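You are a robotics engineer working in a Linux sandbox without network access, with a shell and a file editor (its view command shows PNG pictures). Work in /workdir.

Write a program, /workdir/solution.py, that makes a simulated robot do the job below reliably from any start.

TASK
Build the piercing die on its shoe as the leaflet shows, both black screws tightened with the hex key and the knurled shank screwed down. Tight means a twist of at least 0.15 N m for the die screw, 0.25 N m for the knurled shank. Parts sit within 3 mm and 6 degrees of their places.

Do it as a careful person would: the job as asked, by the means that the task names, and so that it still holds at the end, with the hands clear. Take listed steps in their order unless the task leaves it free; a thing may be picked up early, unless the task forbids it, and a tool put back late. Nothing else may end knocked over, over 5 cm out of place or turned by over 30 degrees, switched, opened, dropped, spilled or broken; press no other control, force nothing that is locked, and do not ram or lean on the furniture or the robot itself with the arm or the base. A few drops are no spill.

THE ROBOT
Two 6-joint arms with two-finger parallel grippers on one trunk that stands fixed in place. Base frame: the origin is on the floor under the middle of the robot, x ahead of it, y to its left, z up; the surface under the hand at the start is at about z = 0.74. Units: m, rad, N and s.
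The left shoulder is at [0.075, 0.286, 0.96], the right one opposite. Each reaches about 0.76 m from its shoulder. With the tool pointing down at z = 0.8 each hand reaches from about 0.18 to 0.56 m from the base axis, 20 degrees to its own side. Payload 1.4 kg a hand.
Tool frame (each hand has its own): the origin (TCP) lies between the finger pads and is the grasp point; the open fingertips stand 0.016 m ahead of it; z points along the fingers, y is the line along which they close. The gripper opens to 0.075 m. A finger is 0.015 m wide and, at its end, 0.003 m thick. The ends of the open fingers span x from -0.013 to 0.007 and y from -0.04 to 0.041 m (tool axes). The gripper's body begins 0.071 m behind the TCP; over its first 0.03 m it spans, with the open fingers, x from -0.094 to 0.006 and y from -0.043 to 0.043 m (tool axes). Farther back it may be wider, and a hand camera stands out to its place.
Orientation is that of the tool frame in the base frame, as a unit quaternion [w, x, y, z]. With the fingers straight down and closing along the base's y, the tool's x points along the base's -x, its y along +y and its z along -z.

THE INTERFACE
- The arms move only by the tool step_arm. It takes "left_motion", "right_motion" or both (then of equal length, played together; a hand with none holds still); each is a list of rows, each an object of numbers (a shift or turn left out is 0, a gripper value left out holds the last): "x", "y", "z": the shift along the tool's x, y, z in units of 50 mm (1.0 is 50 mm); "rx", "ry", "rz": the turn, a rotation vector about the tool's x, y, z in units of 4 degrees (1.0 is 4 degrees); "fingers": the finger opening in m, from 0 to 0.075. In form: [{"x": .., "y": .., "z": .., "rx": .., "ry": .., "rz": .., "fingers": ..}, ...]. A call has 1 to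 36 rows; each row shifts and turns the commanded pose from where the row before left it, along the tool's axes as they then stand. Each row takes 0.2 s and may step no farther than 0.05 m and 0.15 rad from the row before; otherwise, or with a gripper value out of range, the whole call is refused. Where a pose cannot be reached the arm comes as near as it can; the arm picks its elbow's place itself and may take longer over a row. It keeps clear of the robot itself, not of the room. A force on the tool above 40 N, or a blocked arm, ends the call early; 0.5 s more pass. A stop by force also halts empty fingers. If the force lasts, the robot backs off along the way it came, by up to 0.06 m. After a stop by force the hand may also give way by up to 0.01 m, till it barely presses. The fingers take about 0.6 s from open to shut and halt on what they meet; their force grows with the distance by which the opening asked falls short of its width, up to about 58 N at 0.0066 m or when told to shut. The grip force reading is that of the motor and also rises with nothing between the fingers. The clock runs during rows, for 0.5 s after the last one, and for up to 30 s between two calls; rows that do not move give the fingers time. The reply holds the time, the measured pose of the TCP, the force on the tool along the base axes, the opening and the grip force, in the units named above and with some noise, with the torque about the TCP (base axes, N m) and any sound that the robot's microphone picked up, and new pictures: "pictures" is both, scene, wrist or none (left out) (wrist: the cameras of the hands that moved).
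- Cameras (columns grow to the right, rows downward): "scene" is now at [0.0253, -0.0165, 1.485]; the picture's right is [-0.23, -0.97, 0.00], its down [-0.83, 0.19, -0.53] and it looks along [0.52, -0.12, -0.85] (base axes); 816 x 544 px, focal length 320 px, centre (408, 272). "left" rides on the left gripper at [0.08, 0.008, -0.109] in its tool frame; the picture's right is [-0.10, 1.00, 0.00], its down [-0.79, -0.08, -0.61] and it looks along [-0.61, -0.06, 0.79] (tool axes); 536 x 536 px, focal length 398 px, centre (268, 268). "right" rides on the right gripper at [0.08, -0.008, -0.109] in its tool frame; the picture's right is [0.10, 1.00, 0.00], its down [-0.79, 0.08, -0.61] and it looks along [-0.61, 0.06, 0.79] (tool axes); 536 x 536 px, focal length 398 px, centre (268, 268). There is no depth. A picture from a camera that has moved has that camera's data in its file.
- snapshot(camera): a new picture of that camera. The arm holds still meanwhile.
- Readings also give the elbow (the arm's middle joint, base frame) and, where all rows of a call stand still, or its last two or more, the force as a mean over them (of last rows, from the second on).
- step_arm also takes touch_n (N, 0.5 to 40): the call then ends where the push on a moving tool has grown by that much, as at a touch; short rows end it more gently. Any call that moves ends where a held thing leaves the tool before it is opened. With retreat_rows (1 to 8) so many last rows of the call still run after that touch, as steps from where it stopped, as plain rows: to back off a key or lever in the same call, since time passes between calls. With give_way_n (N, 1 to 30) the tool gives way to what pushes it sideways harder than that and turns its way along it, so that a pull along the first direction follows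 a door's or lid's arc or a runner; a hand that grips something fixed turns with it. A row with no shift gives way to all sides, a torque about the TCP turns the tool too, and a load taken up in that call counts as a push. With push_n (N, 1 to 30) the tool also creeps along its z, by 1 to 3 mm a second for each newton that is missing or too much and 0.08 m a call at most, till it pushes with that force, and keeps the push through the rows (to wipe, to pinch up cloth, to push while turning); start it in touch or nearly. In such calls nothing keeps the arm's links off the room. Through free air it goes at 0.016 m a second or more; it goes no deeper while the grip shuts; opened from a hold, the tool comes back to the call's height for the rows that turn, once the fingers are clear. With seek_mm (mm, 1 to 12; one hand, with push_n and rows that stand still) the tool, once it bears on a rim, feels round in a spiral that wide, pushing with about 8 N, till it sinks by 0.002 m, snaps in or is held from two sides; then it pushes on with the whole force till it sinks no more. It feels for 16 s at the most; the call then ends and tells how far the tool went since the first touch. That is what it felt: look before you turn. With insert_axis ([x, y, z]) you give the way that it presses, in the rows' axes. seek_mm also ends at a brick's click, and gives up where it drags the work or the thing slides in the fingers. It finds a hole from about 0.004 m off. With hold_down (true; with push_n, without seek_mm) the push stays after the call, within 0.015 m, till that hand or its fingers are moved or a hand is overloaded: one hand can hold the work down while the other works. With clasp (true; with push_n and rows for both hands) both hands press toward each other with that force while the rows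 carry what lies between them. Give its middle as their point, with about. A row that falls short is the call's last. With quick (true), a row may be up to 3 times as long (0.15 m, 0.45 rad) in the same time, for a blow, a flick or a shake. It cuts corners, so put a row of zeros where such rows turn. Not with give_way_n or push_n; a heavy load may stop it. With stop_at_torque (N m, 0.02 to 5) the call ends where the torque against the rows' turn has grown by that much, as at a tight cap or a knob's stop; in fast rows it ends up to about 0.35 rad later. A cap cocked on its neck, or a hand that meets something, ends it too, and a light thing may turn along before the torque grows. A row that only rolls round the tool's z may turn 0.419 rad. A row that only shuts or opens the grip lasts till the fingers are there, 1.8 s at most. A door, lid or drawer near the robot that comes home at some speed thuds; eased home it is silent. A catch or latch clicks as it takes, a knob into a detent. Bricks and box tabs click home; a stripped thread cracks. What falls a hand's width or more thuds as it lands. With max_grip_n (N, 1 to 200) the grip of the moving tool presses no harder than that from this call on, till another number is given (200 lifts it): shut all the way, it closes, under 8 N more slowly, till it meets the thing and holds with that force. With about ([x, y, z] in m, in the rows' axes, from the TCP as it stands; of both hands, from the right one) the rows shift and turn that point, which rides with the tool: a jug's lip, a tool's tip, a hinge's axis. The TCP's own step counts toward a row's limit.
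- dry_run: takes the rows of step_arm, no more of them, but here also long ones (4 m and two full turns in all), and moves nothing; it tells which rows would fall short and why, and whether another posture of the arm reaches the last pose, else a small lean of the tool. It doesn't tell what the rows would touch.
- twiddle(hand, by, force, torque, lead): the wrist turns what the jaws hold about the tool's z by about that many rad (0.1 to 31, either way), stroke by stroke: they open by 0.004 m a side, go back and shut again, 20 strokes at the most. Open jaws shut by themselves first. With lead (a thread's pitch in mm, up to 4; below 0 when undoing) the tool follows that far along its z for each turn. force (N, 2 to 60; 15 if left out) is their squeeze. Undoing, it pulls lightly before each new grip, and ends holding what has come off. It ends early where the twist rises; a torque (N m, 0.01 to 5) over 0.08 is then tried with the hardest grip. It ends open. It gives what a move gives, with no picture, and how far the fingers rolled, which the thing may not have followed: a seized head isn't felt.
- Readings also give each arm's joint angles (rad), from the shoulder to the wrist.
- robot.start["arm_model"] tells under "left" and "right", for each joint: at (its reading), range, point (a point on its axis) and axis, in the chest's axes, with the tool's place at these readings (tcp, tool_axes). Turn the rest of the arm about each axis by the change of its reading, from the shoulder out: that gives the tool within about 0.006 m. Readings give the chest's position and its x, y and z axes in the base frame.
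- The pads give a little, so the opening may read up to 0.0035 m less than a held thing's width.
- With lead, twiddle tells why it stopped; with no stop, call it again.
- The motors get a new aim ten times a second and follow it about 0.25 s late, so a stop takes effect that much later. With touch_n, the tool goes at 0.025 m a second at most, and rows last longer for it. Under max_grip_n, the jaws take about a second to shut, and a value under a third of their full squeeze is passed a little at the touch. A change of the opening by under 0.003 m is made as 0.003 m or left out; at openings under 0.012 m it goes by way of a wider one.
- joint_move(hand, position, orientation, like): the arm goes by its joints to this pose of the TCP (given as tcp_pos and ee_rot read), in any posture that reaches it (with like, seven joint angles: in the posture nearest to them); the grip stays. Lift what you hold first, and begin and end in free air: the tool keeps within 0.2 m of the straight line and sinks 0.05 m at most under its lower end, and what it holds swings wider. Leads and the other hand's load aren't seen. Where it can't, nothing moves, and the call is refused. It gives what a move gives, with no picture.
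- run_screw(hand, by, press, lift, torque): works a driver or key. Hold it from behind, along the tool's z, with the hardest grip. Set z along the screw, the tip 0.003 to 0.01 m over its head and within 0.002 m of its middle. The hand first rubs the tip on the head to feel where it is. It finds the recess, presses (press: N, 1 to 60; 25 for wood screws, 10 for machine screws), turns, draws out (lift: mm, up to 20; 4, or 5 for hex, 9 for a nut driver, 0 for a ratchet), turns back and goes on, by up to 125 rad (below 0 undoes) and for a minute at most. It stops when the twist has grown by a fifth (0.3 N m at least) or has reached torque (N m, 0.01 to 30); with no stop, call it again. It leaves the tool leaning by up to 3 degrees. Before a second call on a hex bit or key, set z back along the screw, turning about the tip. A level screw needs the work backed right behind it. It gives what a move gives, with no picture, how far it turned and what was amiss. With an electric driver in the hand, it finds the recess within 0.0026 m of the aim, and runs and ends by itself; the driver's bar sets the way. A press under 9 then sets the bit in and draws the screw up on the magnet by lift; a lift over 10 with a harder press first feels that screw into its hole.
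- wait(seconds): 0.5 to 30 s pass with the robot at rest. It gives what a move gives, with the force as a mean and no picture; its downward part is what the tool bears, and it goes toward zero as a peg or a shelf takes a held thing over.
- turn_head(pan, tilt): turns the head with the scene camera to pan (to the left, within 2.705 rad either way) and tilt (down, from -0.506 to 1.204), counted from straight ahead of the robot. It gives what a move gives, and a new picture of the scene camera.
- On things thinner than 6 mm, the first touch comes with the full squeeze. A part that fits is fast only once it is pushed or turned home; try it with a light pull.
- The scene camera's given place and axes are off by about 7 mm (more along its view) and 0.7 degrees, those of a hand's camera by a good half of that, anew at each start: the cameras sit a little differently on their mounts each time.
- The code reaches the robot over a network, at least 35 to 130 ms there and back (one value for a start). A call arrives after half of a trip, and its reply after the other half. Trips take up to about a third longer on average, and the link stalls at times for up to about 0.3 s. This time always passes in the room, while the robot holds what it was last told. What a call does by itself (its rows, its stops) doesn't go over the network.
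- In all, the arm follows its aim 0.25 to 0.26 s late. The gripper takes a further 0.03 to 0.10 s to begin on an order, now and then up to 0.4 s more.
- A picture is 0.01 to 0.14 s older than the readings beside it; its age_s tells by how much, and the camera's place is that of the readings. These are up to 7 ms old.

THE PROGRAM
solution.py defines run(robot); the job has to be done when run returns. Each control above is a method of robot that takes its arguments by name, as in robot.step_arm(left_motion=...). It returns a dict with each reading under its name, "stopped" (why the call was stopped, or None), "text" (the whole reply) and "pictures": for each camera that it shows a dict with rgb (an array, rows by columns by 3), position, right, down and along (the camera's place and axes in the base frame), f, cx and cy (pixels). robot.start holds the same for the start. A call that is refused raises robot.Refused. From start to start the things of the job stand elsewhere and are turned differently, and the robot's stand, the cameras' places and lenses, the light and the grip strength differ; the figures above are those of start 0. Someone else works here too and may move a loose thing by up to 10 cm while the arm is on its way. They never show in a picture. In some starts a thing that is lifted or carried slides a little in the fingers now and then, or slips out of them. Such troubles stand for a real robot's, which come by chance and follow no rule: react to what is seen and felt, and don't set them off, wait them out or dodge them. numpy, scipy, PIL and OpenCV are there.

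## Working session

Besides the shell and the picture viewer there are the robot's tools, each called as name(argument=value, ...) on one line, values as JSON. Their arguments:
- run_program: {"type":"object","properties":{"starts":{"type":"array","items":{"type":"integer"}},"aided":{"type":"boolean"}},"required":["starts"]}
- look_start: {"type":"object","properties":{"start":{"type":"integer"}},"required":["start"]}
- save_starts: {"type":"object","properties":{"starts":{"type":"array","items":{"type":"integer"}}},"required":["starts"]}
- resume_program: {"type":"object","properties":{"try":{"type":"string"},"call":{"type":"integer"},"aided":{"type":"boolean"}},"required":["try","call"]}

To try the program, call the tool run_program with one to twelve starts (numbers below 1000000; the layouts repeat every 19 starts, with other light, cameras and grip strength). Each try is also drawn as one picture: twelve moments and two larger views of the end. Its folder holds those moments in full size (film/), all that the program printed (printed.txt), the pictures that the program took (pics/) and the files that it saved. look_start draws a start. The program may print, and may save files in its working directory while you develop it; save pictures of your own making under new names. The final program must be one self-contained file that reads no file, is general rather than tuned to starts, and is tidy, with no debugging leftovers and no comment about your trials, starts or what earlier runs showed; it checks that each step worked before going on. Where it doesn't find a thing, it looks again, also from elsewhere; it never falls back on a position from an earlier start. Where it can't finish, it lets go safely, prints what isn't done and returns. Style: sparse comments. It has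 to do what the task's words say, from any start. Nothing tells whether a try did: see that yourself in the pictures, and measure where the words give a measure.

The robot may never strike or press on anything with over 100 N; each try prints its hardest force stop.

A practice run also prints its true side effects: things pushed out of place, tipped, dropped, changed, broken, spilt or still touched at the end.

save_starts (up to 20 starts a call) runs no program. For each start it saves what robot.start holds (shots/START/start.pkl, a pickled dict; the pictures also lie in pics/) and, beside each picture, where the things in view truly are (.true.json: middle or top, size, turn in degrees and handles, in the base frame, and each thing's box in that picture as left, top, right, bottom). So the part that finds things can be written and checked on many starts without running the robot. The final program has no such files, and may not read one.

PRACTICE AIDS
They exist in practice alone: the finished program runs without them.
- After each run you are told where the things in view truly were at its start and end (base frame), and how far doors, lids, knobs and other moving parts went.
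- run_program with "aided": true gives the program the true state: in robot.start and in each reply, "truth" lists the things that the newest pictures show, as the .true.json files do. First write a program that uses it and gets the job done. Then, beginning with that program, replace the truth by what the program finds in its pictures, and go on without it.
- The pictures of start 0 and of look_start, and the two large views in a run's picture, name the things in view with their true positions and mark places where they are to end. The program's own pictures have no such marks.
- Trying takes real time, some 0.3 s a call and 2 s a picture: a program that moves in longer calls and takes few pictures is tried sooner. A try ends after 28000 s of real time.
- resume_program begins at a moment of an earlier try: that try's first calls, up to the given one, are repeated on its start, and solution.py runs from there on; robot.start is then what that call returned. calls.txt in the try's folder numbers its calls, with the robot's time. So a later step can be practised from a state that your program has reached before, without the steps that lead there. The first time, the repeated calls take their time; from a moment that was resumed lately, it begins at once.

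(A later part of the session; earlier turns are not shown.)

```bash
cd /workdir && cat src/m4b_calib.py src/m4c_scene.py src/m4d_parts.py
```

```text
# ---------------------------------------------------------------- calibration

FINGERTIPS = np.array([(6.0, -39.0, 16.0), (6.0, 39.0, 16.0)])


def find_fingertips(views):
    """Pixels of the open fingertips: the tops of the two shapes that are dark in every view."""
    arm = views[0].arm
    grey = np.percentile([cv2.cvtColor(view.rgb, cv2.COLOR_RGB2GRAY) for view in views], 80, axis=0)
    tips = []
    for column, row in views[0].pixels(apply(inverse(arm.mount), FINGERTIPS)).astype(int):
        patch = cv2.resize(grey[row - 45:row + 60, column - 50:column + 50].astype(np.float32), None, fx=4, fy=4)
        dark = (patch < (np.percentile(patch, 3) + np.median(patch[:120])) / 2).astype(np.uint8)
        _, labels = cv2.connectedComponents(dark)
        if not labels[-1].any():
            return None
        rows, columns = np.nonzero(labels == np.bincount(labels[-1])[1:].argmax() + 1)
        top = rows.min()
        tips.append((column - 50.4 + columns[rows < top + 12].mean() / 4, row - 45.4 + top / 4))
    return np.array(tips)


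class Calibration:
    """Fits the arms' errors and the places of the fixed things to all sightings of them."""

    def __init__(self, arms, fixtures):
        self.arms, self.fixtures = arms, fixtures
        self.sightings, self.tips = [], []
        self.spread = np.r_[ERROR_SPREAD, ERROR_SPREAD, [30, 30, 0.1] * len(fixtures)]
        self.covariance = np.diag(self.spread ** 2)

    def columns(self, arm):
        first = len(ERROR_MEAN) * self.arms.index(arm)
        return slice(first, first + len(ERROR_MEAN))

    def jacobian(self, arm, q, slack, thing, seen):
        camera, by_error = arm.camera_jacobian(q, slack)
        J = np.zeros((6, len(self.spread)))
        J[:, self.columns(arm)] = adjoint(inverse(seen)) @ by_error
        first = 2 * len(ERROR_MEAN) + 3 * self.fixtures.index(thing)
        J[[0, 1, 5], range(first, first + 3)] = -1
        return untwist(inverse(thing.pose) @ camera @ seen), J

    def doubt(self, view, thing):
        """How many pixels the thing may lie from where it is expected."""
        seen = inverse(view.pose) @ thing.pose
        J = self.jacobian(view.arm, view.q, view.slack, thing, seen)[1][:3]
        return int(np.clip(3 * np.sqrt(np.trace(J @ self.covariance @ J.T)) * view.f / norm(seen[:3, 3]) + 4, 5, 60))

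    def gain(self, arm, thing, q, seen, known):
        """What a sighting would teach. The first ones are to be plain and near."""
        distance = norm(seen[:3, 3])
        if known < 2:
            return -abs(distance - 300) - 200 * abs(q[4:]).sum() + 200 * abs(seen[2, 2])
        J = self.jacobian(arm, q, 0, thing, seen)[1] / np.diag(loose(1.0, 0.003))[:, None] * 250 / distance
        return np.linalg.slogdet(np.eye(6) + J @ self.covariance @ J.T)[1]

    def add(self, view, thing, others):
        """Looks for a fixed thing in a view. Returns its pose as that view has it, or None."""
        fit = register(view, thing, others, self.doubt(view, thing))
        note('  sight', view.arm.name, thing.kind, self.doubt(view, thing), fit.count, fit.share, untwist(inverse(thing.pose) @ fit.pose) * [1, 1, 1, 57, 57, 57])  #dbg
        if fit.count < 70 or fit.share < 0.55:
            return None
        seen = inverse(view.pose) @ fit.pose
        unmodelled = adjoint(inverse(seen)) @ loose(0.35, rad(0.08))
        noise = np.linalg.inv(fit.information / 4 + np.diag([1e-3] * 3 + [10] * 3)) + unmodelled @ unmodelled.T
        self.sightings.append((view.arm, view.q, view.slack, thing, seen, np.linalg.inv(noise)))
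        return fit.pose

    def solve(self, rounds=2):
        for _ in range(rounds):
            H = np.diag(self.spread ** -2.0)
            g = np.r_[np.concatenate([arm.error - ERROR_MEAN for arm in self.arms]),
                      np.zeros(3 * len(self.fixtures))] / self.spread ** 2
            self.residuals = []  #dbg
            for index, (*sighting, weight) in enumerate(self.sightings):
                r, J = self.jacobian(*sighting)
                self.residuals.append(np.r_[r * [1, 1, 1, 57, 57, 57], r @ weight @ r])  #dbg
                weight = weight / (1 + r @ weight @ r / (25 if len(self.sightings) > 12 else 2500))
                H += J.T @ weight @ J
                g += J.T @ weight @ r
            for view, pixels in self.tips:
                def miss(change):
                    return (view.pixels(apply(inverse(view.arm.eye @ twist(change)), FINGERTIPS)) - pixels).ravel()
                r = miss(np.zeros(6))
                J = np.zeros((4, len(g)))
                J[:, self.columns(view.arm)][:, CAMERA] = np.array([miss(e * 1e-4) - r for e in np.eye(6)]).T * 1e4
                H += J.T @ J / 0.7 ** 2
                g += J.T @ r / 0.7 ** 2
            self.covariance = np.linalg.inv(H)
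            step = -self.covariance @ g
            for arm in self.arms:
                arm.error += step[self.columns(arm)]
            for thing, change in zip(self.fixtures, step[2 * len(ERROR_MEAN):].reshape(-1, 3)):
                thing.pose = thing.pose @ flat(*change)


# ---------------------------------------------------------------- the bench as the head sees it

def log_tones(rgb):
    """Logarithms of brightness, of red over blue, and of green over the two."""
    r, g, b = np.moveaxis(np.log(np.asarray(rgb, np.float32) + 6), -1, 0)
    return np.stack([(r + g + b) / 3, r - b, g - (r + b) / 2], -1)


def wood_tone(tones):
    """The commonest tone among those that could be wood."""
    tones = tones[(tones[:, 1] > 0.25) & (tones[:, 2] > -0.1) & (tones[:, 0] > 3.8)]
    if len(tones) < 30:
        return None
    tone = np.median(tones, 0)
    return np.median(tones[abs(tones[:, 1] - tone[1]) <= 0.15], 0)


class Overview:
    """Plan views of the bench, made from a picture of the scene camera."""
    STEP = 3.0

    def __init__(self, view):
        self.view = view
        view.hide(SHAPES['trunk'].solids[0].vertices)
        self.grid = np.moveaxis(np.mgrid[100:1100:self.STEP, -1100:1100:self.STEP], 0, -1)
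        self.wood = wood_tone(self.tones(0, 0)[60:170, 200:530].reshape(-1, 3))

    def tones(self, z, wood):
        shown = self.view.rgb * self.view.free[..., None]
        return log_tones(sample(shown, self.view.project(np.insert(self.grid, 2, z, -1)))) - wood

    def classes(self, z):
        light, warm, green = np.moveaxis(self.tones(z, self.wood), -1, 0)
        plain = (warm < -0.25) & (warm > -1.1) & (abs(green) < 0.2)
        return {'wood': (abs(warm) < 0.22) & (abs(green) < 0.1) & (light > -0.8),
                'grey': plain & (light < 0.35) & (light > -1.3), 'cream': plain & (light > 0.05),
                'red': (green < -0.35) & (warm > 0.4) & (light > -1.1)}

    def match(self, z, colour, inside, around, yaws):
        """Best pose and score of a rectangle (x0, x1, y0, y1) of a colour, with wood in a wider one."""
        classes = self.classes(z)
        size = int(np.hypot(np.abs(around[:2]).max(), np.abs(around[2:]).max()) / self.STEP) + 1
        offsets = np.moveaxis(np.mgrid[-size:size + 1, -size:size + 1], 0, -1) * self.STEP
        best = (None, -1.0)
        for yaw in yaws:
            x, y = np.moveaxis(offsets @ rot_z(yaw)[:2, :2], -1, 0)
            core, rim = ((x >= a) & (x <= b) & (y >= c) & (y <= d) for a, b, c, d in (inside, around))
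            score = np.prod([cv2.filter2D(classes[name].astype(np.float32), -1, mask / mask.sum())
                             for name, mask in ((colour, core), ('wood', rim & ~core))], 0)
            peak = np.unravel_index(score.argmax(), score.shape)
            if score[peak] > best[1]:
                best = (flat(*self.grid[peak], yaw), score[peak])
        note('  overview', colour, best[0][:2, 3], yaw_of(best[0]) * 57.3, best[1])  #dbg
        return best

    def find(self, kind):
        across = rad(np.arange(60, 121, 5))
        if kind == 'leaflet':
            pose, score = self.match(0, 'cream', (0, 12, -210, 210), (-18, 12, -228, 228), rad(np.arange(-24, 25, 2)))
        elif kind == 'key':
            pose, score = self.match(112, 'red', (-40, 40, -9, 9), (-50, 50, -22, 22), across)
        else:
            slab = SHAPES[kind].solids[0]
            a, b, h = slab.half
            pose, score = self.match(2 * h, slab.colour, (-a, a, -b, b), (-a - 25, a + 25, -b - 25, b + 25), across)
        return Thing(kind, pose) if score > 0.3 else None

    def bench(self):
        """Corners of the bench top."""
        wood = cv2.morphologyEx(self.classes(0)['wood'].astype(np.uint8), cv2.MORPH_OPEN, np.ones((5, 5)))
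        _, labels, stats, _ = cv2.connectedComponentsWithStats(wood)
        points = self.grid[labels == stats[1:, cv2.CC_STAT_AREA].argmax() + 1]
        return cv2.boxPoints(cv2.minAreaRect(points.astype(np.float32)))


# ---------------------------------------------------------------- recognising parts

# Tones relative to the wood, as mixtures of (weight, mean, spread). Each colour has two looks: where it
# mirrors the room and where it mirrors the bench.
BACKGROUND = [(0.8, (0, 0, 0), (0.08, 0.05, 0.025)), (0.2, (-0.2, 0, 0), (0.2, 0.08, 0.04))]
LOOKS = {
    'steel': ([(1, (0.1, -0.55, -0.05), (0.4, 0.25, 0.07))], [(1, (-0.2, 0.0, 0), (0.17, 0.1, 0.04))]),
    'polished': ([(1, (0.1, -0.55, -0.05), (0.4, 0.25, 0.07))],
                 [(0.4, (-0.2, 0, 0), (0.17, 0.1, 0.04)), (0.6, (0.05, -0.35, 0), (0.17, 0.13, 0.04))]),
    'black': ([(1, (-0.9, -0.6, -0.05), (0.45, 0.2, 0.08))], [(1, (-1.3, -0.3, 0), (0.4, 0.25, 0.08))]),
    'brass': ([(1, (-0.3, 0.7, 0.3), (0.45, 0.35, 0.14))], [(1, (-0.7, 1.1, 0.35), (0.3, 0.4, 0.15))]),
    'bronze': ([(1, (-0.3, 0.6, 0.02), (0.45, 0.35, 0.11))], [(1, (-0.8, 1.2, 0.08), (0.3, 0.45, 0.18))]),
    'blue': ([(1, (-0.4, -1.7, 0), (0.6, 0.4, 0.15))], [(1, (-0.9, -1.6, 0), (0.6, 0.4, 0.15))]),
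    'grey': ([(1, (-0.1, -0.65, -0.03), (0.35, 0.13, 0.05))], [(1, (-0.7, -0.2, 0), (0.3, 0.2, 0.05))]),
    'bright': ([(1, (0.4, -0.6, -0.03), (0.3, 0.13, 0.05))], [(1, (-0.3, -0.1, 0), (0.25, 0.15, 0.05))]),
    'hole': ([(1, (-1, 0, 0), (0.7, 0.5, 0.15))],) * 2,
    'cream': ([(1, (0.4, -0.4, 0), (0.2, 0.1, 0.05))], [(1, (0, -0.3, 0), (0.25, 0.15, 0.05))]),
    'red': ([(1, (-0.5, 0.9, -0.7), (0.35, 0.4, 0.2))],) * 2,
}
TONE_LOW, TONE_STEP, TONE_BINS = np.array([-2.8, -3.0, -1.3]), np.array([0.08, 0.05, 0.03]), (52, 110, 75)


def tone_index(tones):
    bins = np.clip((tones - TONE_LOW) / TONE_STEP + 0.5, 0, np.subtract(TONE_BINS, 1)).astype(np.int32)
    return (bins[..., 0] * TONE_BINS[1] + bins[..., 1]) * TONE_BINS[2] + bins[..., 2]


def likelihood_table(mixture, floor):
    table = np.full(TONE_BINS, floor)
    for weight, mean, spread in mixture:
        a, b, c = (np.exp(-0.5 * ((low + step * np.arange(n) - m) / s) ** 2) / s / 2.507
                   for low, step, n, m, s in zip(TONE_LOW, TONE_STEP, TONE_BINS, mean, spread))
        table += weight * a[:, None, None] * b[:, None] * c
    return np.log(table).ravel().astype(np.float32)


EMPTY = likelihood_table(BACKGROUND, 0.03)
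TABLES = np.array([likelihood_table(look, 0.02) for colour in COLOURS for look in LOOKS[colour]])
USUAL = np.array([np.exp(t) @ np.clip(t - EMPTY, -4, 4) / np.exp(t).sum() for t in TABLES]).clip(0.1)


class Evidence:
    """For each pixel of a view: how much likelier it shows a part's colour than the bare top behind it."""

    def __init__(self, view, bench, things):
        self.view = view
        tones = log_tones(view.image)
        labels = np.zeros(view.free.shape, np.uint8)
        x, y = np.meshgrid(*(np.arange(n, dtype=np.float32) for n in labels.shape[::-1]))
        ground = view.on_plane(np.dstack([x, y]), 0)[..., :2]
        reach = np.hypot(ground[..., 0] - 60, abs(ground[..., 1]) - 300)
        sides = bench[[1, 3]] - bench[0]
        margins = (0.5 - abs((ground - bench[0]) @ np.linalg.inv(sides) - 0.5)) * norm(sides, axis=1)
        labels[(margins.min(-1) > 20) & (reach < 790)] = 1
        self.tops = {1: None}
        for number, thing in enumerate(sorted(things, key=lambda t: t.top or t.pose[2, 3] + t.shape.height), 2):
            for solid in thing.shape.solids:
                self.paint(labels, apply(thing.pose, solid.vertices), 0, 14 if thing.kind == 'trunk' else 3)
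            if thing.top:
                slab = thing.shape.solids[0]
                self.paint(labels, apply(thing.pose, slab.section(slab.half[2], 4)), number, 0)
                for x, y, z, radius in thing.shape.holes:
                    self.paint(labels, apply(thing.pose, ring(x, y, z, radius + 1)[0]), 0, 2)
                self.tops[number] = thing
        labels *= view.free
        small, few = tones[2::4, 2::4], labels[2::4, 2::4]
        if (few == 1).sum() > 1500 or view.arm.wood is None:
            tone = wood_tone(small[few == 1])
            view.arm.wood = view.arm.wood if tone is None else tone
        wood = self.local_tone(small, few == 1, view.arm.wood if view.arm.wood is not None else (4.8, 0.6, 0.05))
        behind = wood.copy()
        for number in np.unique(few[few > 1]):
            there = labels == number
            behind[there] = self.local_tone(small, few == number, np.median(small[few == number], 0))[there]
        self.index = tone_index(tones - wood)
        self.empty = EMPTY[tone_index(tones - behind)].astype(np.float16)
        self.labels, self.valid = labels, labels > 0

    def local_tone(self, small, chosen, usual):
        change = small - usual
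        weight = (chosen & (abs(change) < (0.6, 0.25, 0.1)).all(-1)).astype(np.float32)
        mean = cv2.GaussianBlur(change * weight[..., None], (0, 0), 7) / (cv2.GaussianBlur(weight, (0, 0), 7)[..., None] + 0.02)
        return cv2.resize((mean + usual).astype(np.float32), self.view.free.shape[::-1])

    def paint(self, image, points, value, border):
        local = apply(inverse(self.view.pose), points)
        ahead, behind = local[local[:, 2] >= 20], local[local[:, 2] < 20]
        if len(ahead):
            cut = [a + (b - a) * (a[2] - 20) / (a[2] - b[2]) for a in ahead for b in behind]
            hull = cv2.convexHull(np.round(self.view.pixels(np.vstack([ahead, *cut]))).astype(np.int32))
            cv2.fillConvexPoly(image, hull, value)
            if border:
                cv2.polylines(image, [hull], True, value, 2 * border)

    def odds(self, looks, rows, columns):
        return np.clip(TABLES[looks, self.index[rows, columns]] - self.empty[rows, columns], -4, 4) * self.valid[rows, columns]

    def over(self, support, look):
        """An image of the log odds where a support is behind, and of that mask."""
        mask = self.valid & np.isin(self.labels, [n for n, top in self.tops.items() if top is support])
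        return np.dstack([self.odds(look, slice(None), slice(None)) * mask, mask]).astype(np.float32)

    def at(self, points, looks):
        """Log odds at points of the world, and whether they tell anything."""
        columns, rows = np.moveaxis(np.clip(self.view.project(points) + 0.5, 0, len(self.valid) - 1).astype(int), -1, 0)
        return self.odds(looks, rows, columns), self.valid[rows, columns]


def visible_surface(eye, thing, obstacles):
    """Points of a thing that face the eye, with their projected areas and looks."""
    points = apply(thing.pose, thing.shape.points)
    normals, to_eye = thing.shape.normals @ thing.pose[:3, :3].T, unit(eye - points)
    area = (normals * to_eye).sum(1)
    mirrored = 2 * area * normals[:, 2] / (normals ** 2).sum(1) - to_eye[:, 2]
    seen = area > 0
    seen[seen] = ~obstacles.hidden(points[seen], eye)
    return points[seen], area[seen], 2 * thing.shape.colours[seen] + (mirrored[seen] < -0.1)


class Guess:
    """A thing at a pose, weighed against the evidence of some views."""

    def __init__(self, kind, pose, evidence, others, most=5):
        self.thing, self.others = Thing(kind, pose), others
        middle = self.thing.middle
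        probes = apply(pose, self.thing.shape.points[::9])
        ranked = [(e.at(probes, 0)[1].mean() ** 2 / norm(e.view.pose[:3, 3] - middle), e) for e in evidence]
        self.evidence = [e for worth, e in sorted(ranked, key=lambda r: -r[0])[:most] if worth > 0]
        self.weigh()

    def weigh(self, moves=np.eye(4)[None], most=400):
        """Makes the best of some moves in the world."""
        obstacles = Obstacles([self.thing, *self.others])
        total, usual, cover = np.zeros((3, len(moves)))
        for e in self.evidence:
            points, area, looks = visible_surface(e.view.pose[:3, 3], self.thing, obstacles)
            stride = len(points) // most + 1
            points, area, looks = points[::stride], area[::stride] * stride, looks[::stride]
            odds, valid = e.at(points @ moves[:, :3, :3].transpose(0, 2, 1) + moves[:, None, :3, 3], looks)
            total += odds @ area
            usual += valid @ (area * USUAL[looks])
            cover += valid @ (area * USUAL[looks]) / max(area @ USUAL[looks], 1)
        best = total.argmax()
        self.thing.pose = moves[best] @ self.thing.pose
        self.cover = cover[best]
        self.score, self.quality = total[best] / (cover[best] + 0.3), total[best] / (usual[best] + 30)
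        return self

    def search(self, span, turn):
        """Slides and turns it on its support, from coarse to fine."""
        shape = self.thing.shape
        upright = shape.round and abs(self.thing.pose[2, 2]) > 0.99
        step, swivel = max(span / 4, 0.5), min(turn / 2, rad(20 if shape.round else 12))
        while step > 0.4:
            offsets = np.arange(-span, span + 0.01, step)
            yaws = [0] if upright or not turn else np.arange(-turn, turn + 1e-6, swivel)
            middle = self.thing.middle
            turns = np.array([shift(*middle) @ rot_z(yaw) @ shift(*-middle) for yaw in yaws])
            moves = np.repeat(turns, len(offsets) ** 2, 0)
            moves[:, :2, 3] += np.tile(list(product(offsets, offsets)), (len(turns), 1))
            self.weigh(moves, max(40, 15000 // len(moves)))
            span, step, turn, swivel = step, step / 2, turn and swivel, swivel / 2
        return self.weigh()

    def or_reversed(self):
        """The better of this guess and, for a lying part, the one with the ends swapped."""
        thing = self.thing
        if abs(thing.pose[2, 2]) > 0.9 or thing.kind in REVERSIBLE:
            return self
        pose = shift(*thing.middle) @ rot_z(np.pi) @ shift(*-thing.middle) @ thing.pose
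        rival = Guess(thing.kind, pose, self.evidence, self.others, 8).search(thing.shape.height / 4, rad(20))
        return max(self, rival, key=lambda guess: guess.score)


def peaks(evidence, support, look, z, box, blur):
    """Places at height z inside a box (x0, y0, x1, y1) where the views agree on a look."""
    size = (int((box[2] - box[0]) / 2), int((box[3] - box[1]) / 2))
    total = np.zeros((*size[::-1], 2), np.float32)
    for e in evidence:
        T, view = inverse(e.view.pose) @ shift(box[0], box[1], z), e.view
        camera = np.array([[view.f, 0, view.centre[0]], [0, view.f, view.centre[1]], [0, 0, 1]])
        total += cv2.warpPerspective(e.over(support, look), camera @ T[:3, [0, 1, 3]] * (2, 2, 1), size,
                                     flags=cv2.INTER_LINEAR | cv2.WARP_INVERSE_MAP)
    mean = cv2.GaussianBlur(total[..., 0] / (total[..., 1] + 1.2), (0, 0), blur / 2)
    reach = int(blur) * 2 + 5
    rows, columns = np.nonzero((mean == cv2.dilate(mean, np.ones((reach, reach)))) & (mean > 0.2))
    order = np.argsort(-mean[rows, columns])[:3 if support else 7]
    return np.c_[columns[order], rows[order]] * 2 + box[:2]


def guesses(kind, evidence, things, box, supports):
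    """Likely poses of a kind of part: on a support (None is the bench), or in a hole of the rack."""
    shape, found = SHAPES[kind], []
    obstacles = Obstacles(things)
    for tilt, support in product(RESTS[kind], supports):
        thing = Thing(kind, shift(z=support.top if support else 0) @ resting(kind, tilt))
        points, area, looks = visible_surface(1000 * UP, thing, Obstacles([thing]))
        look = np.bincount(looks, area * USUAL[looks]).argmax()
        anchor = np.average(points[looks == look], 0, area[looks == look])
        blur = np.sqrt(area[looks == look].sum()) / 3.5
        for x, y in peaks(evidence, support, look, anchor[2], box, blur):
            span = 5 + blur / 2 + norm(anchor[:2])
            guess = Guess(kind, shift(x, y) @ thing.pose, evidence, things, 4)
            guess = guess.search(span, np.pi if shape.round else np.pi / 2).or_reversed()
            borne = not support or Obstacles([support]).distance(np.r_[guess.thing.middle[:2], support.top][None])[0] < 3
            if borne and obstacles.distance(apply(guess.thing.pose, shape.skin)).min() > -4:
                found.append(guess)
    for rack in (t for t in things if t.kind == 'rack' and shape.round):
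        foot = shape.solids[0]
        for x, y, z, radius in rack.shape.holes:
            pose = rack.pose @ shift(x, y, max(6, z - 2 * foot.half[2]))
            if foot.half[0] < radius and (pose[:2, 3] > box[:2]).all() and (pose[:2, 3] < box[2:]).all():
                guess = Guess(kind, pose, evidence, things, 4)
                if guess.quality > 0:
                    found.append(guess.search(max(radius - foot.half[0], 2), 0))
    return [g for g in found if g.quality > 0.15]


def recognise(wanted, evidence, things, box, supports=(None,)):
    """The best explanation of the evidence by the wanted numbers of parts. Uses the evidence up."""
    left, found = dict(wanted), []
    for group in (('plate', 'block', 'shank', 'spring', 'bush', 'button'), ('pillar', 'punch', 'screw', 'pin')):
        known = things + [g.thing for g in found]
        candidates = [Guess(kind, g.thing.pose, evidence, known, 8) for kind in group if left.get(kind)
                      for g in guesses(kind, evidence, known, box, supports)]
        while candidates := [g for g in candidates if left[g.thing.kind] and g.quality > 0.3 and g.cover > 0.6]:
            best = max(candidates, key=lambda g: g.score * g.quality * min(g.cover, 3))
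            note('  part', best.thing.kind, best.thing.middle, round(np.degrees(np.arccos(best.thing.pose[2, 2]))), best.quality, round(best.score), best.cover)  #dbg
            found.append(best)
            left[best.thing.kind] -= 1
            floor = apply(best.thing.pose, best.thing.shape.vertices)[:, 2].min()
            for e, solid in product(evidence, best.thing.shape.solids):
                corners = apply(best.thing.pose, solid.vertices)
                shadow = np.c_[corners[:, :2], np.full(len(corners), floor)]
                e.paint(e.valid.view(np.uint8), np.vstack([corners, shadow]), 0, 3)
            taken = Obstacles([best.thing])
            candidates = [g.weigh() if norm(g.thing.middle - best.thing.middle) < 150 else g for g in candidates
                          if taken.distance(apply(g.thing.pose, g.thing.shape.skin)).min() > -1.5 and g is not best]
    return found
```

```bash
cd /workdir && cat src/m5_body.py src/m6_survey.py
```

```text
# ---------------------------------------------------------------- motion

def hand_cloud(side):
    """Spheres (x, y, z, radius) that cover one finger, and the rest of the hand."""
    finger = []
    for z in (16, 12, 8, 4, 0, -5, -10, -16, -23, -30, -38, -46, -55):
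        low, thick = (np.interp(-z, -FINGER[:, 0], FINGER[:, i]) for i in (1, 2))
        for t in np.linspace(0, 1, 4 if z > -12 else 6):
            finger += [(7 + t * (low - 7), y, z, 0) for y in (0, thick * (1 - 0.4 * t))]
    hand = [(x, y, -70, 14) for x in np.linspace(-81, -6, 5) for y in np.linspace(-33, 33, 5)]
    hand += [(-44, 0, z, 33) for z in range(-105, -200, -22)] + [(-44, 0, -175, 44)]
    hand += [(x, 8 * side, -114, 9) for x in range(0, 80, 15)] + [(88, 8 * side, -114, 17)]
    finger, hand = np.array(finger), np.array(hand, float)
    for spheres in (finger, hand):
        spheres[:, 3] += 0.025 * norm(spheres[:, :3] - (0, 0, 10), axis=1)
    return finger, hand


def line(A, B, step=12.0):
    change = untwist(inverse(A) @ B)
    count = int(max(norm(change[:3]), 150 * norm(change[3:])) / step) + 1
    return [A @ twist(change * i / count) for i in range(1, count + 1)]


class Body:
    """Moves the arms to true poses, clear of the known things, and takes pictures."""

    def __init__(self, robot):
        self.robot = robot
        self.arms = [Arm(name, robot.start) for name in ('left', 'right')]
        self.clouds = {arm: hand_cloud(arm.side) for arm in self.arms}
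        self.things = [Thing('trunk', np.eye(4))]
        self.headroom = 150.0
        self.random = np.random.default_rng(0)
        self.holder, self.held, self.grip, self.clamp = None, None, np.eye(4), 0.0
        self.calls = 0  #dbg

    def others(self, *things):
        return [t for t in self.things if t not in things and t is not self.held]

    def surroundings(self, arm):
        """What an arm has to keep clear of: the things, and the other arm while that holds something."""
        if self.holder in (None, arm):
            return Obstacles(self.others())
        frames = self.holder.true_chain(self.holder.q, 0)
        return Obstacles(self.others() + [Thing('hand', frames[6]), Thing('forearm', frames[2]),
                                          Thing(self.held.kind, frames[6] @ self.grip)])

    def cloud(self, arm, opening):
        finger, hand = self.clouds[arm]
        finger = finger + (0, opening / 2, 0, 0)
        return np.vstack([finger, finger * (1, -1, 1, 1), hand])

    def gap(self, cloud, T, obstacles, horizon=30.0):
        points = apply(T, cloud[:, :3])
        free = np.minimum(obstacles.distance(points, horizon + 50), points[:, 2] - self.headroom)
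        return min((free - cloud[:, 3]).min(), horizon)

    def raised(self, arm, T, z):
        """The pose lifted to z, and drawn toward the shoulder or pushed out as far as the reach asks."""
        outward = unit((T[:3, 3] - arm.base) * (1, 1, 0))
        for radial in (0, -10, 10, -20, 20, -35, 35, -50, 50, -75, 75, -100, 100, -140):
            pose = shift(*outward * radial + UP * max(z - T[2, 3], 0)) @ T
            if arm.margin(pose) > 0:
                return pose
        return T

    def travel(self, arm, goal, fingers=None):
        for _ in range(3):
            if not self.follow(arm, *self.path(arm, goal, max(arm.width, fingers or 0)), fingers=fingers):
                return
            self.slide(arm, self.raised(arm, arm.pose, arm.pose[2, 3] + 15))
        raise Trouble(f'the {arm.name} arm is blocked')

    def path(self, arm, goal, opening):
        """The lowest clear path to a pose, and the speeds along it."""
        cloud = self.cloud(arm, opening)
        if arm is self.holder:
            cloud = np.vstack([cloud, np.insert(apply(self.grip, self.held.shape.skin), 3, 0, 1)])
        obstacles = self.surroundings(arm)
        start = arm.pose
        ends = [(T[:3, 3], self.gap(cloud, T, obstacles)) for T in (start, goal)]
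        best = None
        for z in (0, 60, 90, 120, 150, 180, 220, 260, 310):
            if 0 < z < min(start[2, 3], goal[2, 3]):
                continue
            a, b = self.raised(arm, start, z), self.raised(arm, goal, z)
            path = [arm.nearest(T) for T in line(start, a) + arm.arc(a, b) + line(b, goal)]
            gaps = [self.gap(cloud, T, obstacles, 45) for T in path]
            wanted = [min(18, *(gap - 1 + 0.3 * norm(T[:2, 3] - p[:2]) for p, gap in ends)) for T in path]
            score = np.subtract(gaps, wanted).min()
            if best is None or score > best[0]:
                best = (score, path, gaps)
            if score >= 0:
                break
        score, path, gaps = best
        if score < 0: note('  tight path', score, arm.name, start[:3, 3], goal[:3, 3], min(gaps))  #dbg
        if score < -12 and min(gaps) < 0:
            raise Trouble('no clear path')
        return path, np.clip(np.array(gaps) * 1.1, 12, 45)

    def take(self, reply):
        for arm in self.arms:
            arm.read(reply)
        self.reply = reply
        self.calls += 1  #dbg
        if reply.get('truth'): self.truth = reply['truth']  #dbg
        return reply

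    def send(self, arm, commands, fingers=None, **options):
        """Plays commanded poses, one a row. Returns whether it was stopped."""
        for first in range(0, len(commands), 36):
            rows = []
            for T in commands[first:first + 36]:
                step = untwist(inverse(arm.command) @ T) / np.r_[[50] * 3, [rad(4)] * 3]
                rows.append(dict(zip(('x', 'y', 'z', 'rx', 'ry', 'rz'), step.tolist())))
                arm.command = T
            if fingers is not None:
                arm.opening = float(np.clip(fingers, 0, 75))
                rows[0]['fingers'] = arm.opening / 1000
            reply = self.take(self.robot.step_arm(**{arm.name + '_motion': rows}, **options))
            stopped = bool(reply['stopped']) or any('out of reach' in key for key in reply)
            if stopped:
                note('  STOP', arm.name, reply['stopped'], [k for k in reply if 'reach' in k], arm.force, arm.width)  #dbg
                arm.command = arm.reading
                self.take(self.robot.wait(seconds=0.5))
            if arm is self.holder and arm.width < self.clamp - 3:
                self.held.pose = arm.pose @ self.grip
                lost, self.holder, self.held = self.held, None, None
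                raise Lost(lost, 'slipped out of the fingers')
            if stopped:
                return True
        return False

    def follow(self, arm, path, speed=45.0, **options):
        """Goes through true poses at speed mm a row."""
        corners = [arm.command] + [arm.chain(arm.joints_for(T))[6] for T in path]
        steps = [untwist(inverse(A) @ B) for A, B in zip(corners, corners[1:])]
        rows = np.cumsum(np.r_[0, np.array([max(norm(s[:3]), 330 * norm(s[3:]), 1e-6) for s in steps]) / speed])
        count = int(rows[-1]) + 1
        commands = []
        for at in np.interp(np.arange(1, count + 1) / count * rows[-1], rows, range(len(corners))):
            i = min(int(at), len(steps) - 1)
            commands.append(corners[i] @ twist(steps[i] * (at - i)))
        return self.send(arm, commands, **options)

    def slide(self, arm, goal, speed=12.0, **options):
        return self.follow(arm, line(arm.pose, goal)[1:-1] + [goal], speed, **options)

    def stay(self, arm, rows=1, **options):
        return self.send(arm, [arm.command] * rows, **options)

    def look(self, arm):
        """A picture, taken once the arm has come to rest."""
        for _ in range(6):
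            before = arm.q
            self.stay(arm)
            if abs(arm.q - before).max() < 0.004:
                break
        if _ > 1: note('  settle', _, arm.force, arm.torque)  #dbg
        reply = self.robot.snapshot(camera=arm.name)
        self.calls += 1; gather(self, reply)  #dbg
        return View(reply['pictures'][arm.name], arm)

    def park(self, arm):
        self.travel(arm, arm.around(75 * arm.side, 270, 260))

    def use(self, arm):
        """Gets the other arm out of the way."""
        for other in self.arms:
            if other not in (arm, self.holder) and other.q[0] * other.side < rad(70):
                self.park(other)

    def visit(self, arm, goal):
        """Takes an empty hand to a pose if there is a clear path."""
        self.use(arm)
        try:
            self.travel(arm, goal, fingers=75)
        except Trouble:
            return False
        return True

    def aim(self, arm, point, distance, turn, tilt, lean=0.0, row=130):
        """Tool pose from which the camera sees the point above the fingertips; angles in degrees."""
        heading = np.arctan2(*(point - arm.base)[1::-1])
        T = pointing(heading + rad(turn), rad(tilt)) @ rot_x(rad(lean))
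        target = apply(T @ arm.eye, distance * unit(np.array([0, row - 268, 398.0])))
        return shift(*point - target) @ T


# ---------------------------------------------------------------- getting to know the bench

class Surveyor(Body):
    """Finds the things on the bench and keeps track of them."""

    def find_fixtures(self):
        for arm in self.arms:
            self.park(arm)
        for pan in (0, -0.35, 0.35, -0.7, 0.7):
            scene = View(self.take(self.robot.turn_head(pan=pan, tilt=1.0))['pictures']['scene'])
            found = [Overview(scene).find(kind) for kind in ('shoe', 'rack', 'key', 'leaflet')]
            if all(found):
                self.scene = scene
                self.shoe, self.rack, self.key, self.leaflet = found
                self.things += found
                return
        raise Trouble('the shoe, the rack, the key and the leaflet were not all found')

    def calibrate(self):
        fixtures = [self.shoe, self.rack]
        self.calibration = calibration = Calibration(self.arms, fixtures)
        obstacles = Obstacles(self.things)
        self.views = []
        for arm in self.arms:
            cloud, choices = self.cloud(arm, 75), []
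            for thing in fixtures * 2000:
                T = self.aim(arm, apply(thing.pose, UP * 25), *self.random.uniform((230, -100, -30, -30), (520, 100, 45, 30)))
                if T[0, 3] > 200 and arm.margin(T) > 0.1 and self.gap(cloud, T, obstacles, 60) > 25:
                    choices.append((T, thing, arm.joints_for(T), inverse(T @ arm.eye) @ thing.pose))
                    if len(choices) > 100:
                        break
            note(arm.name, 'choices', len(choices))  #dbg
            views, good = [], 0
            while choices and good < 9 and len(views) < 14:
                T, thing, _, _ = choices.pop(np.argmax([calibration.gain(arm, *c[1:], good) for c in choices]))
                if not self.visit(arm, T):
                    continue
                views.append(self.look(arm))
                LOG.append(('cal', arm.name, thing.kind, views[-1].rgb, arm.q, arm.slack, arm.width))  #dbg
                if calibration.add(views[-1], thing, self.others(thing)) is not None:
                    calibration.solve()
                    good += 1
            if len(views) > 3 and (tips := find_fingertips(views)) is not None:
                calibration.tips.append((views[0], tips))
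            self.views += views
            self.park(arm)
        calibration.solve(3)
        for arm in self.arms: e = arm.error; note(arm.name, np.degrees(e[:11]), e[11:14], np.degrees(e[14:16]), e[17:20], np.degrees(e[20:]))  #dbg
        note('resid', np.median(abs(np.array(calibration.residuals)), 0), [np.r_[t.pose[:2, 3], yaw_of(t.pose) * 57.3] for t in fixtures])  #dbg

    def map_bench(self):
        """Sets the scene picture right by the calibrated shoe and rack, and finds the rest of the fixed things."""
        overview = Overview(self.scene)
        seen, true = [], []
        for thing in (self.shoe, self.rack):
            pose = overview.find(thing.kind).pose
            pose = Fit([self.scene], thing, pose, sliding(thing, pose, 4, 0.04), (), (3, 2, 2)).pose
            corners = thing.shape.solids[0].section(thing.shape.solids[0].half[2])
            seen.append(self.scene.project(apply(pose, corners)))
            true.append(apply(thing.pose, corners))
        seen, true, first = np.vstack(seen), np.vstack(true), self.scene.pose
        spread = np.r_[[15] * 3, [0.03] * 3]

        def misses(x):
            self.scene.pose = first @ twist(x * spread)
            return np.r_[(self.scene.project(true) - seen).ravel() / 1.5, x]

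        misses(least_squares(misses, np.zeros(6)).x)
        overview = Overview(self.scene)
        self.bench = overview.bench().astype(float)
        self.bench[self.bench[:, 0] > self.bench[:, 0].mean(), 0] -= 45  # posts stand on its back edge
        for thing in (self.key, self.leaflet):
            thing.pose = (overview.find(thing.kind) or thing).pose
        self.key.pose = flat(*self.key.pose[:2, 3], yaw_of(self.shoe.pose), 6)
        self.stand = Thing('stand', shift(z=-6) @ self.key.pose)
        self.things.append(self.stand)

    def on_bench(self, points, inset):
        outline = self.bench.astype(np.float32)
        return np.array([cv2.pointPolygonTest(outline, (float(p[0]), float(p[1])), True) > inset for p in points])

    def sweep(self, points, times=1.5, arms=None):
        """Takes pictures till each point has been seen some times, from near and from different sides."""
        obstacles = Obstacles(self.others())
        choices, worth, rays = [], [], []
        for arm in arms or self.arms:
            cloud = self.cloud(arm, 75)
            for point in points[self.random.integers(len(points), size=min(500, 150 + 5 * len(points)))]:
                T = self.aim(arm, point, *self.random.uniform((200, -80, -25, -15), (440, 80, 35, 15)))
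                if arm.margin(T) > 0.05 and self.gap(cloud, T, obstacles) > 15:
                    camera = T @ arm.eye
                    local = apply(inverse(camera), points)
                    u, v = (local[:, :2] / np.maximum(local[:, 2:], 1) * 398).T
                    clear = (abs(u) < 235) & (v > -235) & ((v < -75) | (abs(u) < 70) & (v < 100))
                    clear &= ~obstacles.hidden(points, camera[:3, 3])
                    choices.append((arm, T))
                    rays.append(unit(camera[:3, 3] - points))
                    worth.append(clear * np.clip(4 * rays[-1][:, 2] - 1.6, 0, 1)
                                 * np.interp(norm(local, axis=1), (200, 380, 520), (1, 0.8, 0)))
        worth, rays = np.array(worth), np.array(rays)
        need, chosen = np.full(len(points), float(times)), []
        while choices and len(chosen) < 36:
            gains = (worth * np.minimum(need, 1)).sum(1)
            best = gains.argmax()
            if gains[best] < 0.1 + len(points) / 160:
                break
            chosen.append(choices[best])
            need = np.maximum(need - worth[best], 0)
            worth = worth * np.where(((rays * rays[best]).sum(2) > 0.94) & (worth[best] > 0.3), 0.15, 1)
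            worth[best] = 0
        views = []
        for arm, T in sorted(chosen, key=lambda c: (c[0].side, c[0].solve(c[1])[0])):
            if self.visit(arm, T):
                views.append(self.look(arm))
                LOG.append(('pic', arm.name, 'sweep', views[-1].rgb, arm.q, arm.slack, arm.width))  #dbg
        note('sweep', len(points), len(views), (need > 0.5).sum(), (need >= times).sum())  #dbg
        return views

    def locate_key(self):
        around = apply(self.stand.pose, [(x, y, z) for x, z in ((-35, 126), (35, 126), (-40, 20), (40, 20)) for y in (-20, 20)])
        views = self.sweep(around, 2.5)
        others = self.others(self.key, self.stand)
        evidence = [Evidence(view, self.bench, others) for view in views]
        for thing, span in ((self.key, 32), (self.stand, 16)):
            guess = Guess(thing.kind, thing.pose, evidence, others).search(span, rad(8))
            pose = guess.thing.pose
            fit = Fit(views, thing, pose, sliding(thing, pose, 3, 0.05, 1), others)
            note(thing.kind, guess.quality, guess.cover, fit.share, pose[:3, 3] - thing.pose[:3, 3], fit.pose[:3, 3], yaw_of(fit.pose) * 57.3)  #dbg
            self.stand.pose = flat(*fit.pose[:2, 3], yaw_of(self.shoe.pose))
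            thing.pose = fit.pose
            others.append(thing)
        for view in views: shot(self, view, 'key', self.key, self.stand, half=200)  #dbg
        return views

    def locate_leaflet(self, views):
        face = LEAN @ shift(z=148.5) @ rot_y(-np.pi / 2)
        card = Thing('card', self.leaflet.pose @ shift(-5) @ face)
        fit = Fit(views, card, card.pose, sliding(card, card.pose, 6, 0.03, 1), self.others(self.leaflet), (10, 6, 4, 2, 2))
        note('leaflet', fit.share, fit.count, fit.moved)  #dbg
        self.leaflet.pose = (fit.pose if fit.share > 0.3 else card.pose) @ inverse(face)

    def fixed(self):
        return [t for t in self.things if t.firm or t.kind == 'key']

    def evidence(self, views):
        return [Evidence(view, self.bench, self.fixed()) for view in views]

    def take_stock(self):
        views = self.locate_key() + self.sweep(self.bench_points())
        for view in self.views:
            view.update()
        self.locate_leaflet(self.views + views)
        box = np.r_[self.bench.min(0), self.bench.max(0)]
        self.things += [g.thing for g in recognise(PARTS, self.evidence(self.views + views), self.things, box)]
        self.headroom = 0.0

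    def bench_points(self):
        """Places on the bench within reach and in front of the leaflet."""
        grid = np.mgrid[150:1000:30, -1100:1100:30, 15:16].reshape(3, -1).T.astype(float)
        reach = np.min([norm(grid[:, :2] - arm.base[:2], axis=1) for arm in self.arms], 0)
        return grid[self.on_bench(grid, 15) & (reach < 700) & (Obstacles(self.things).distance(grid) > 3)]
```

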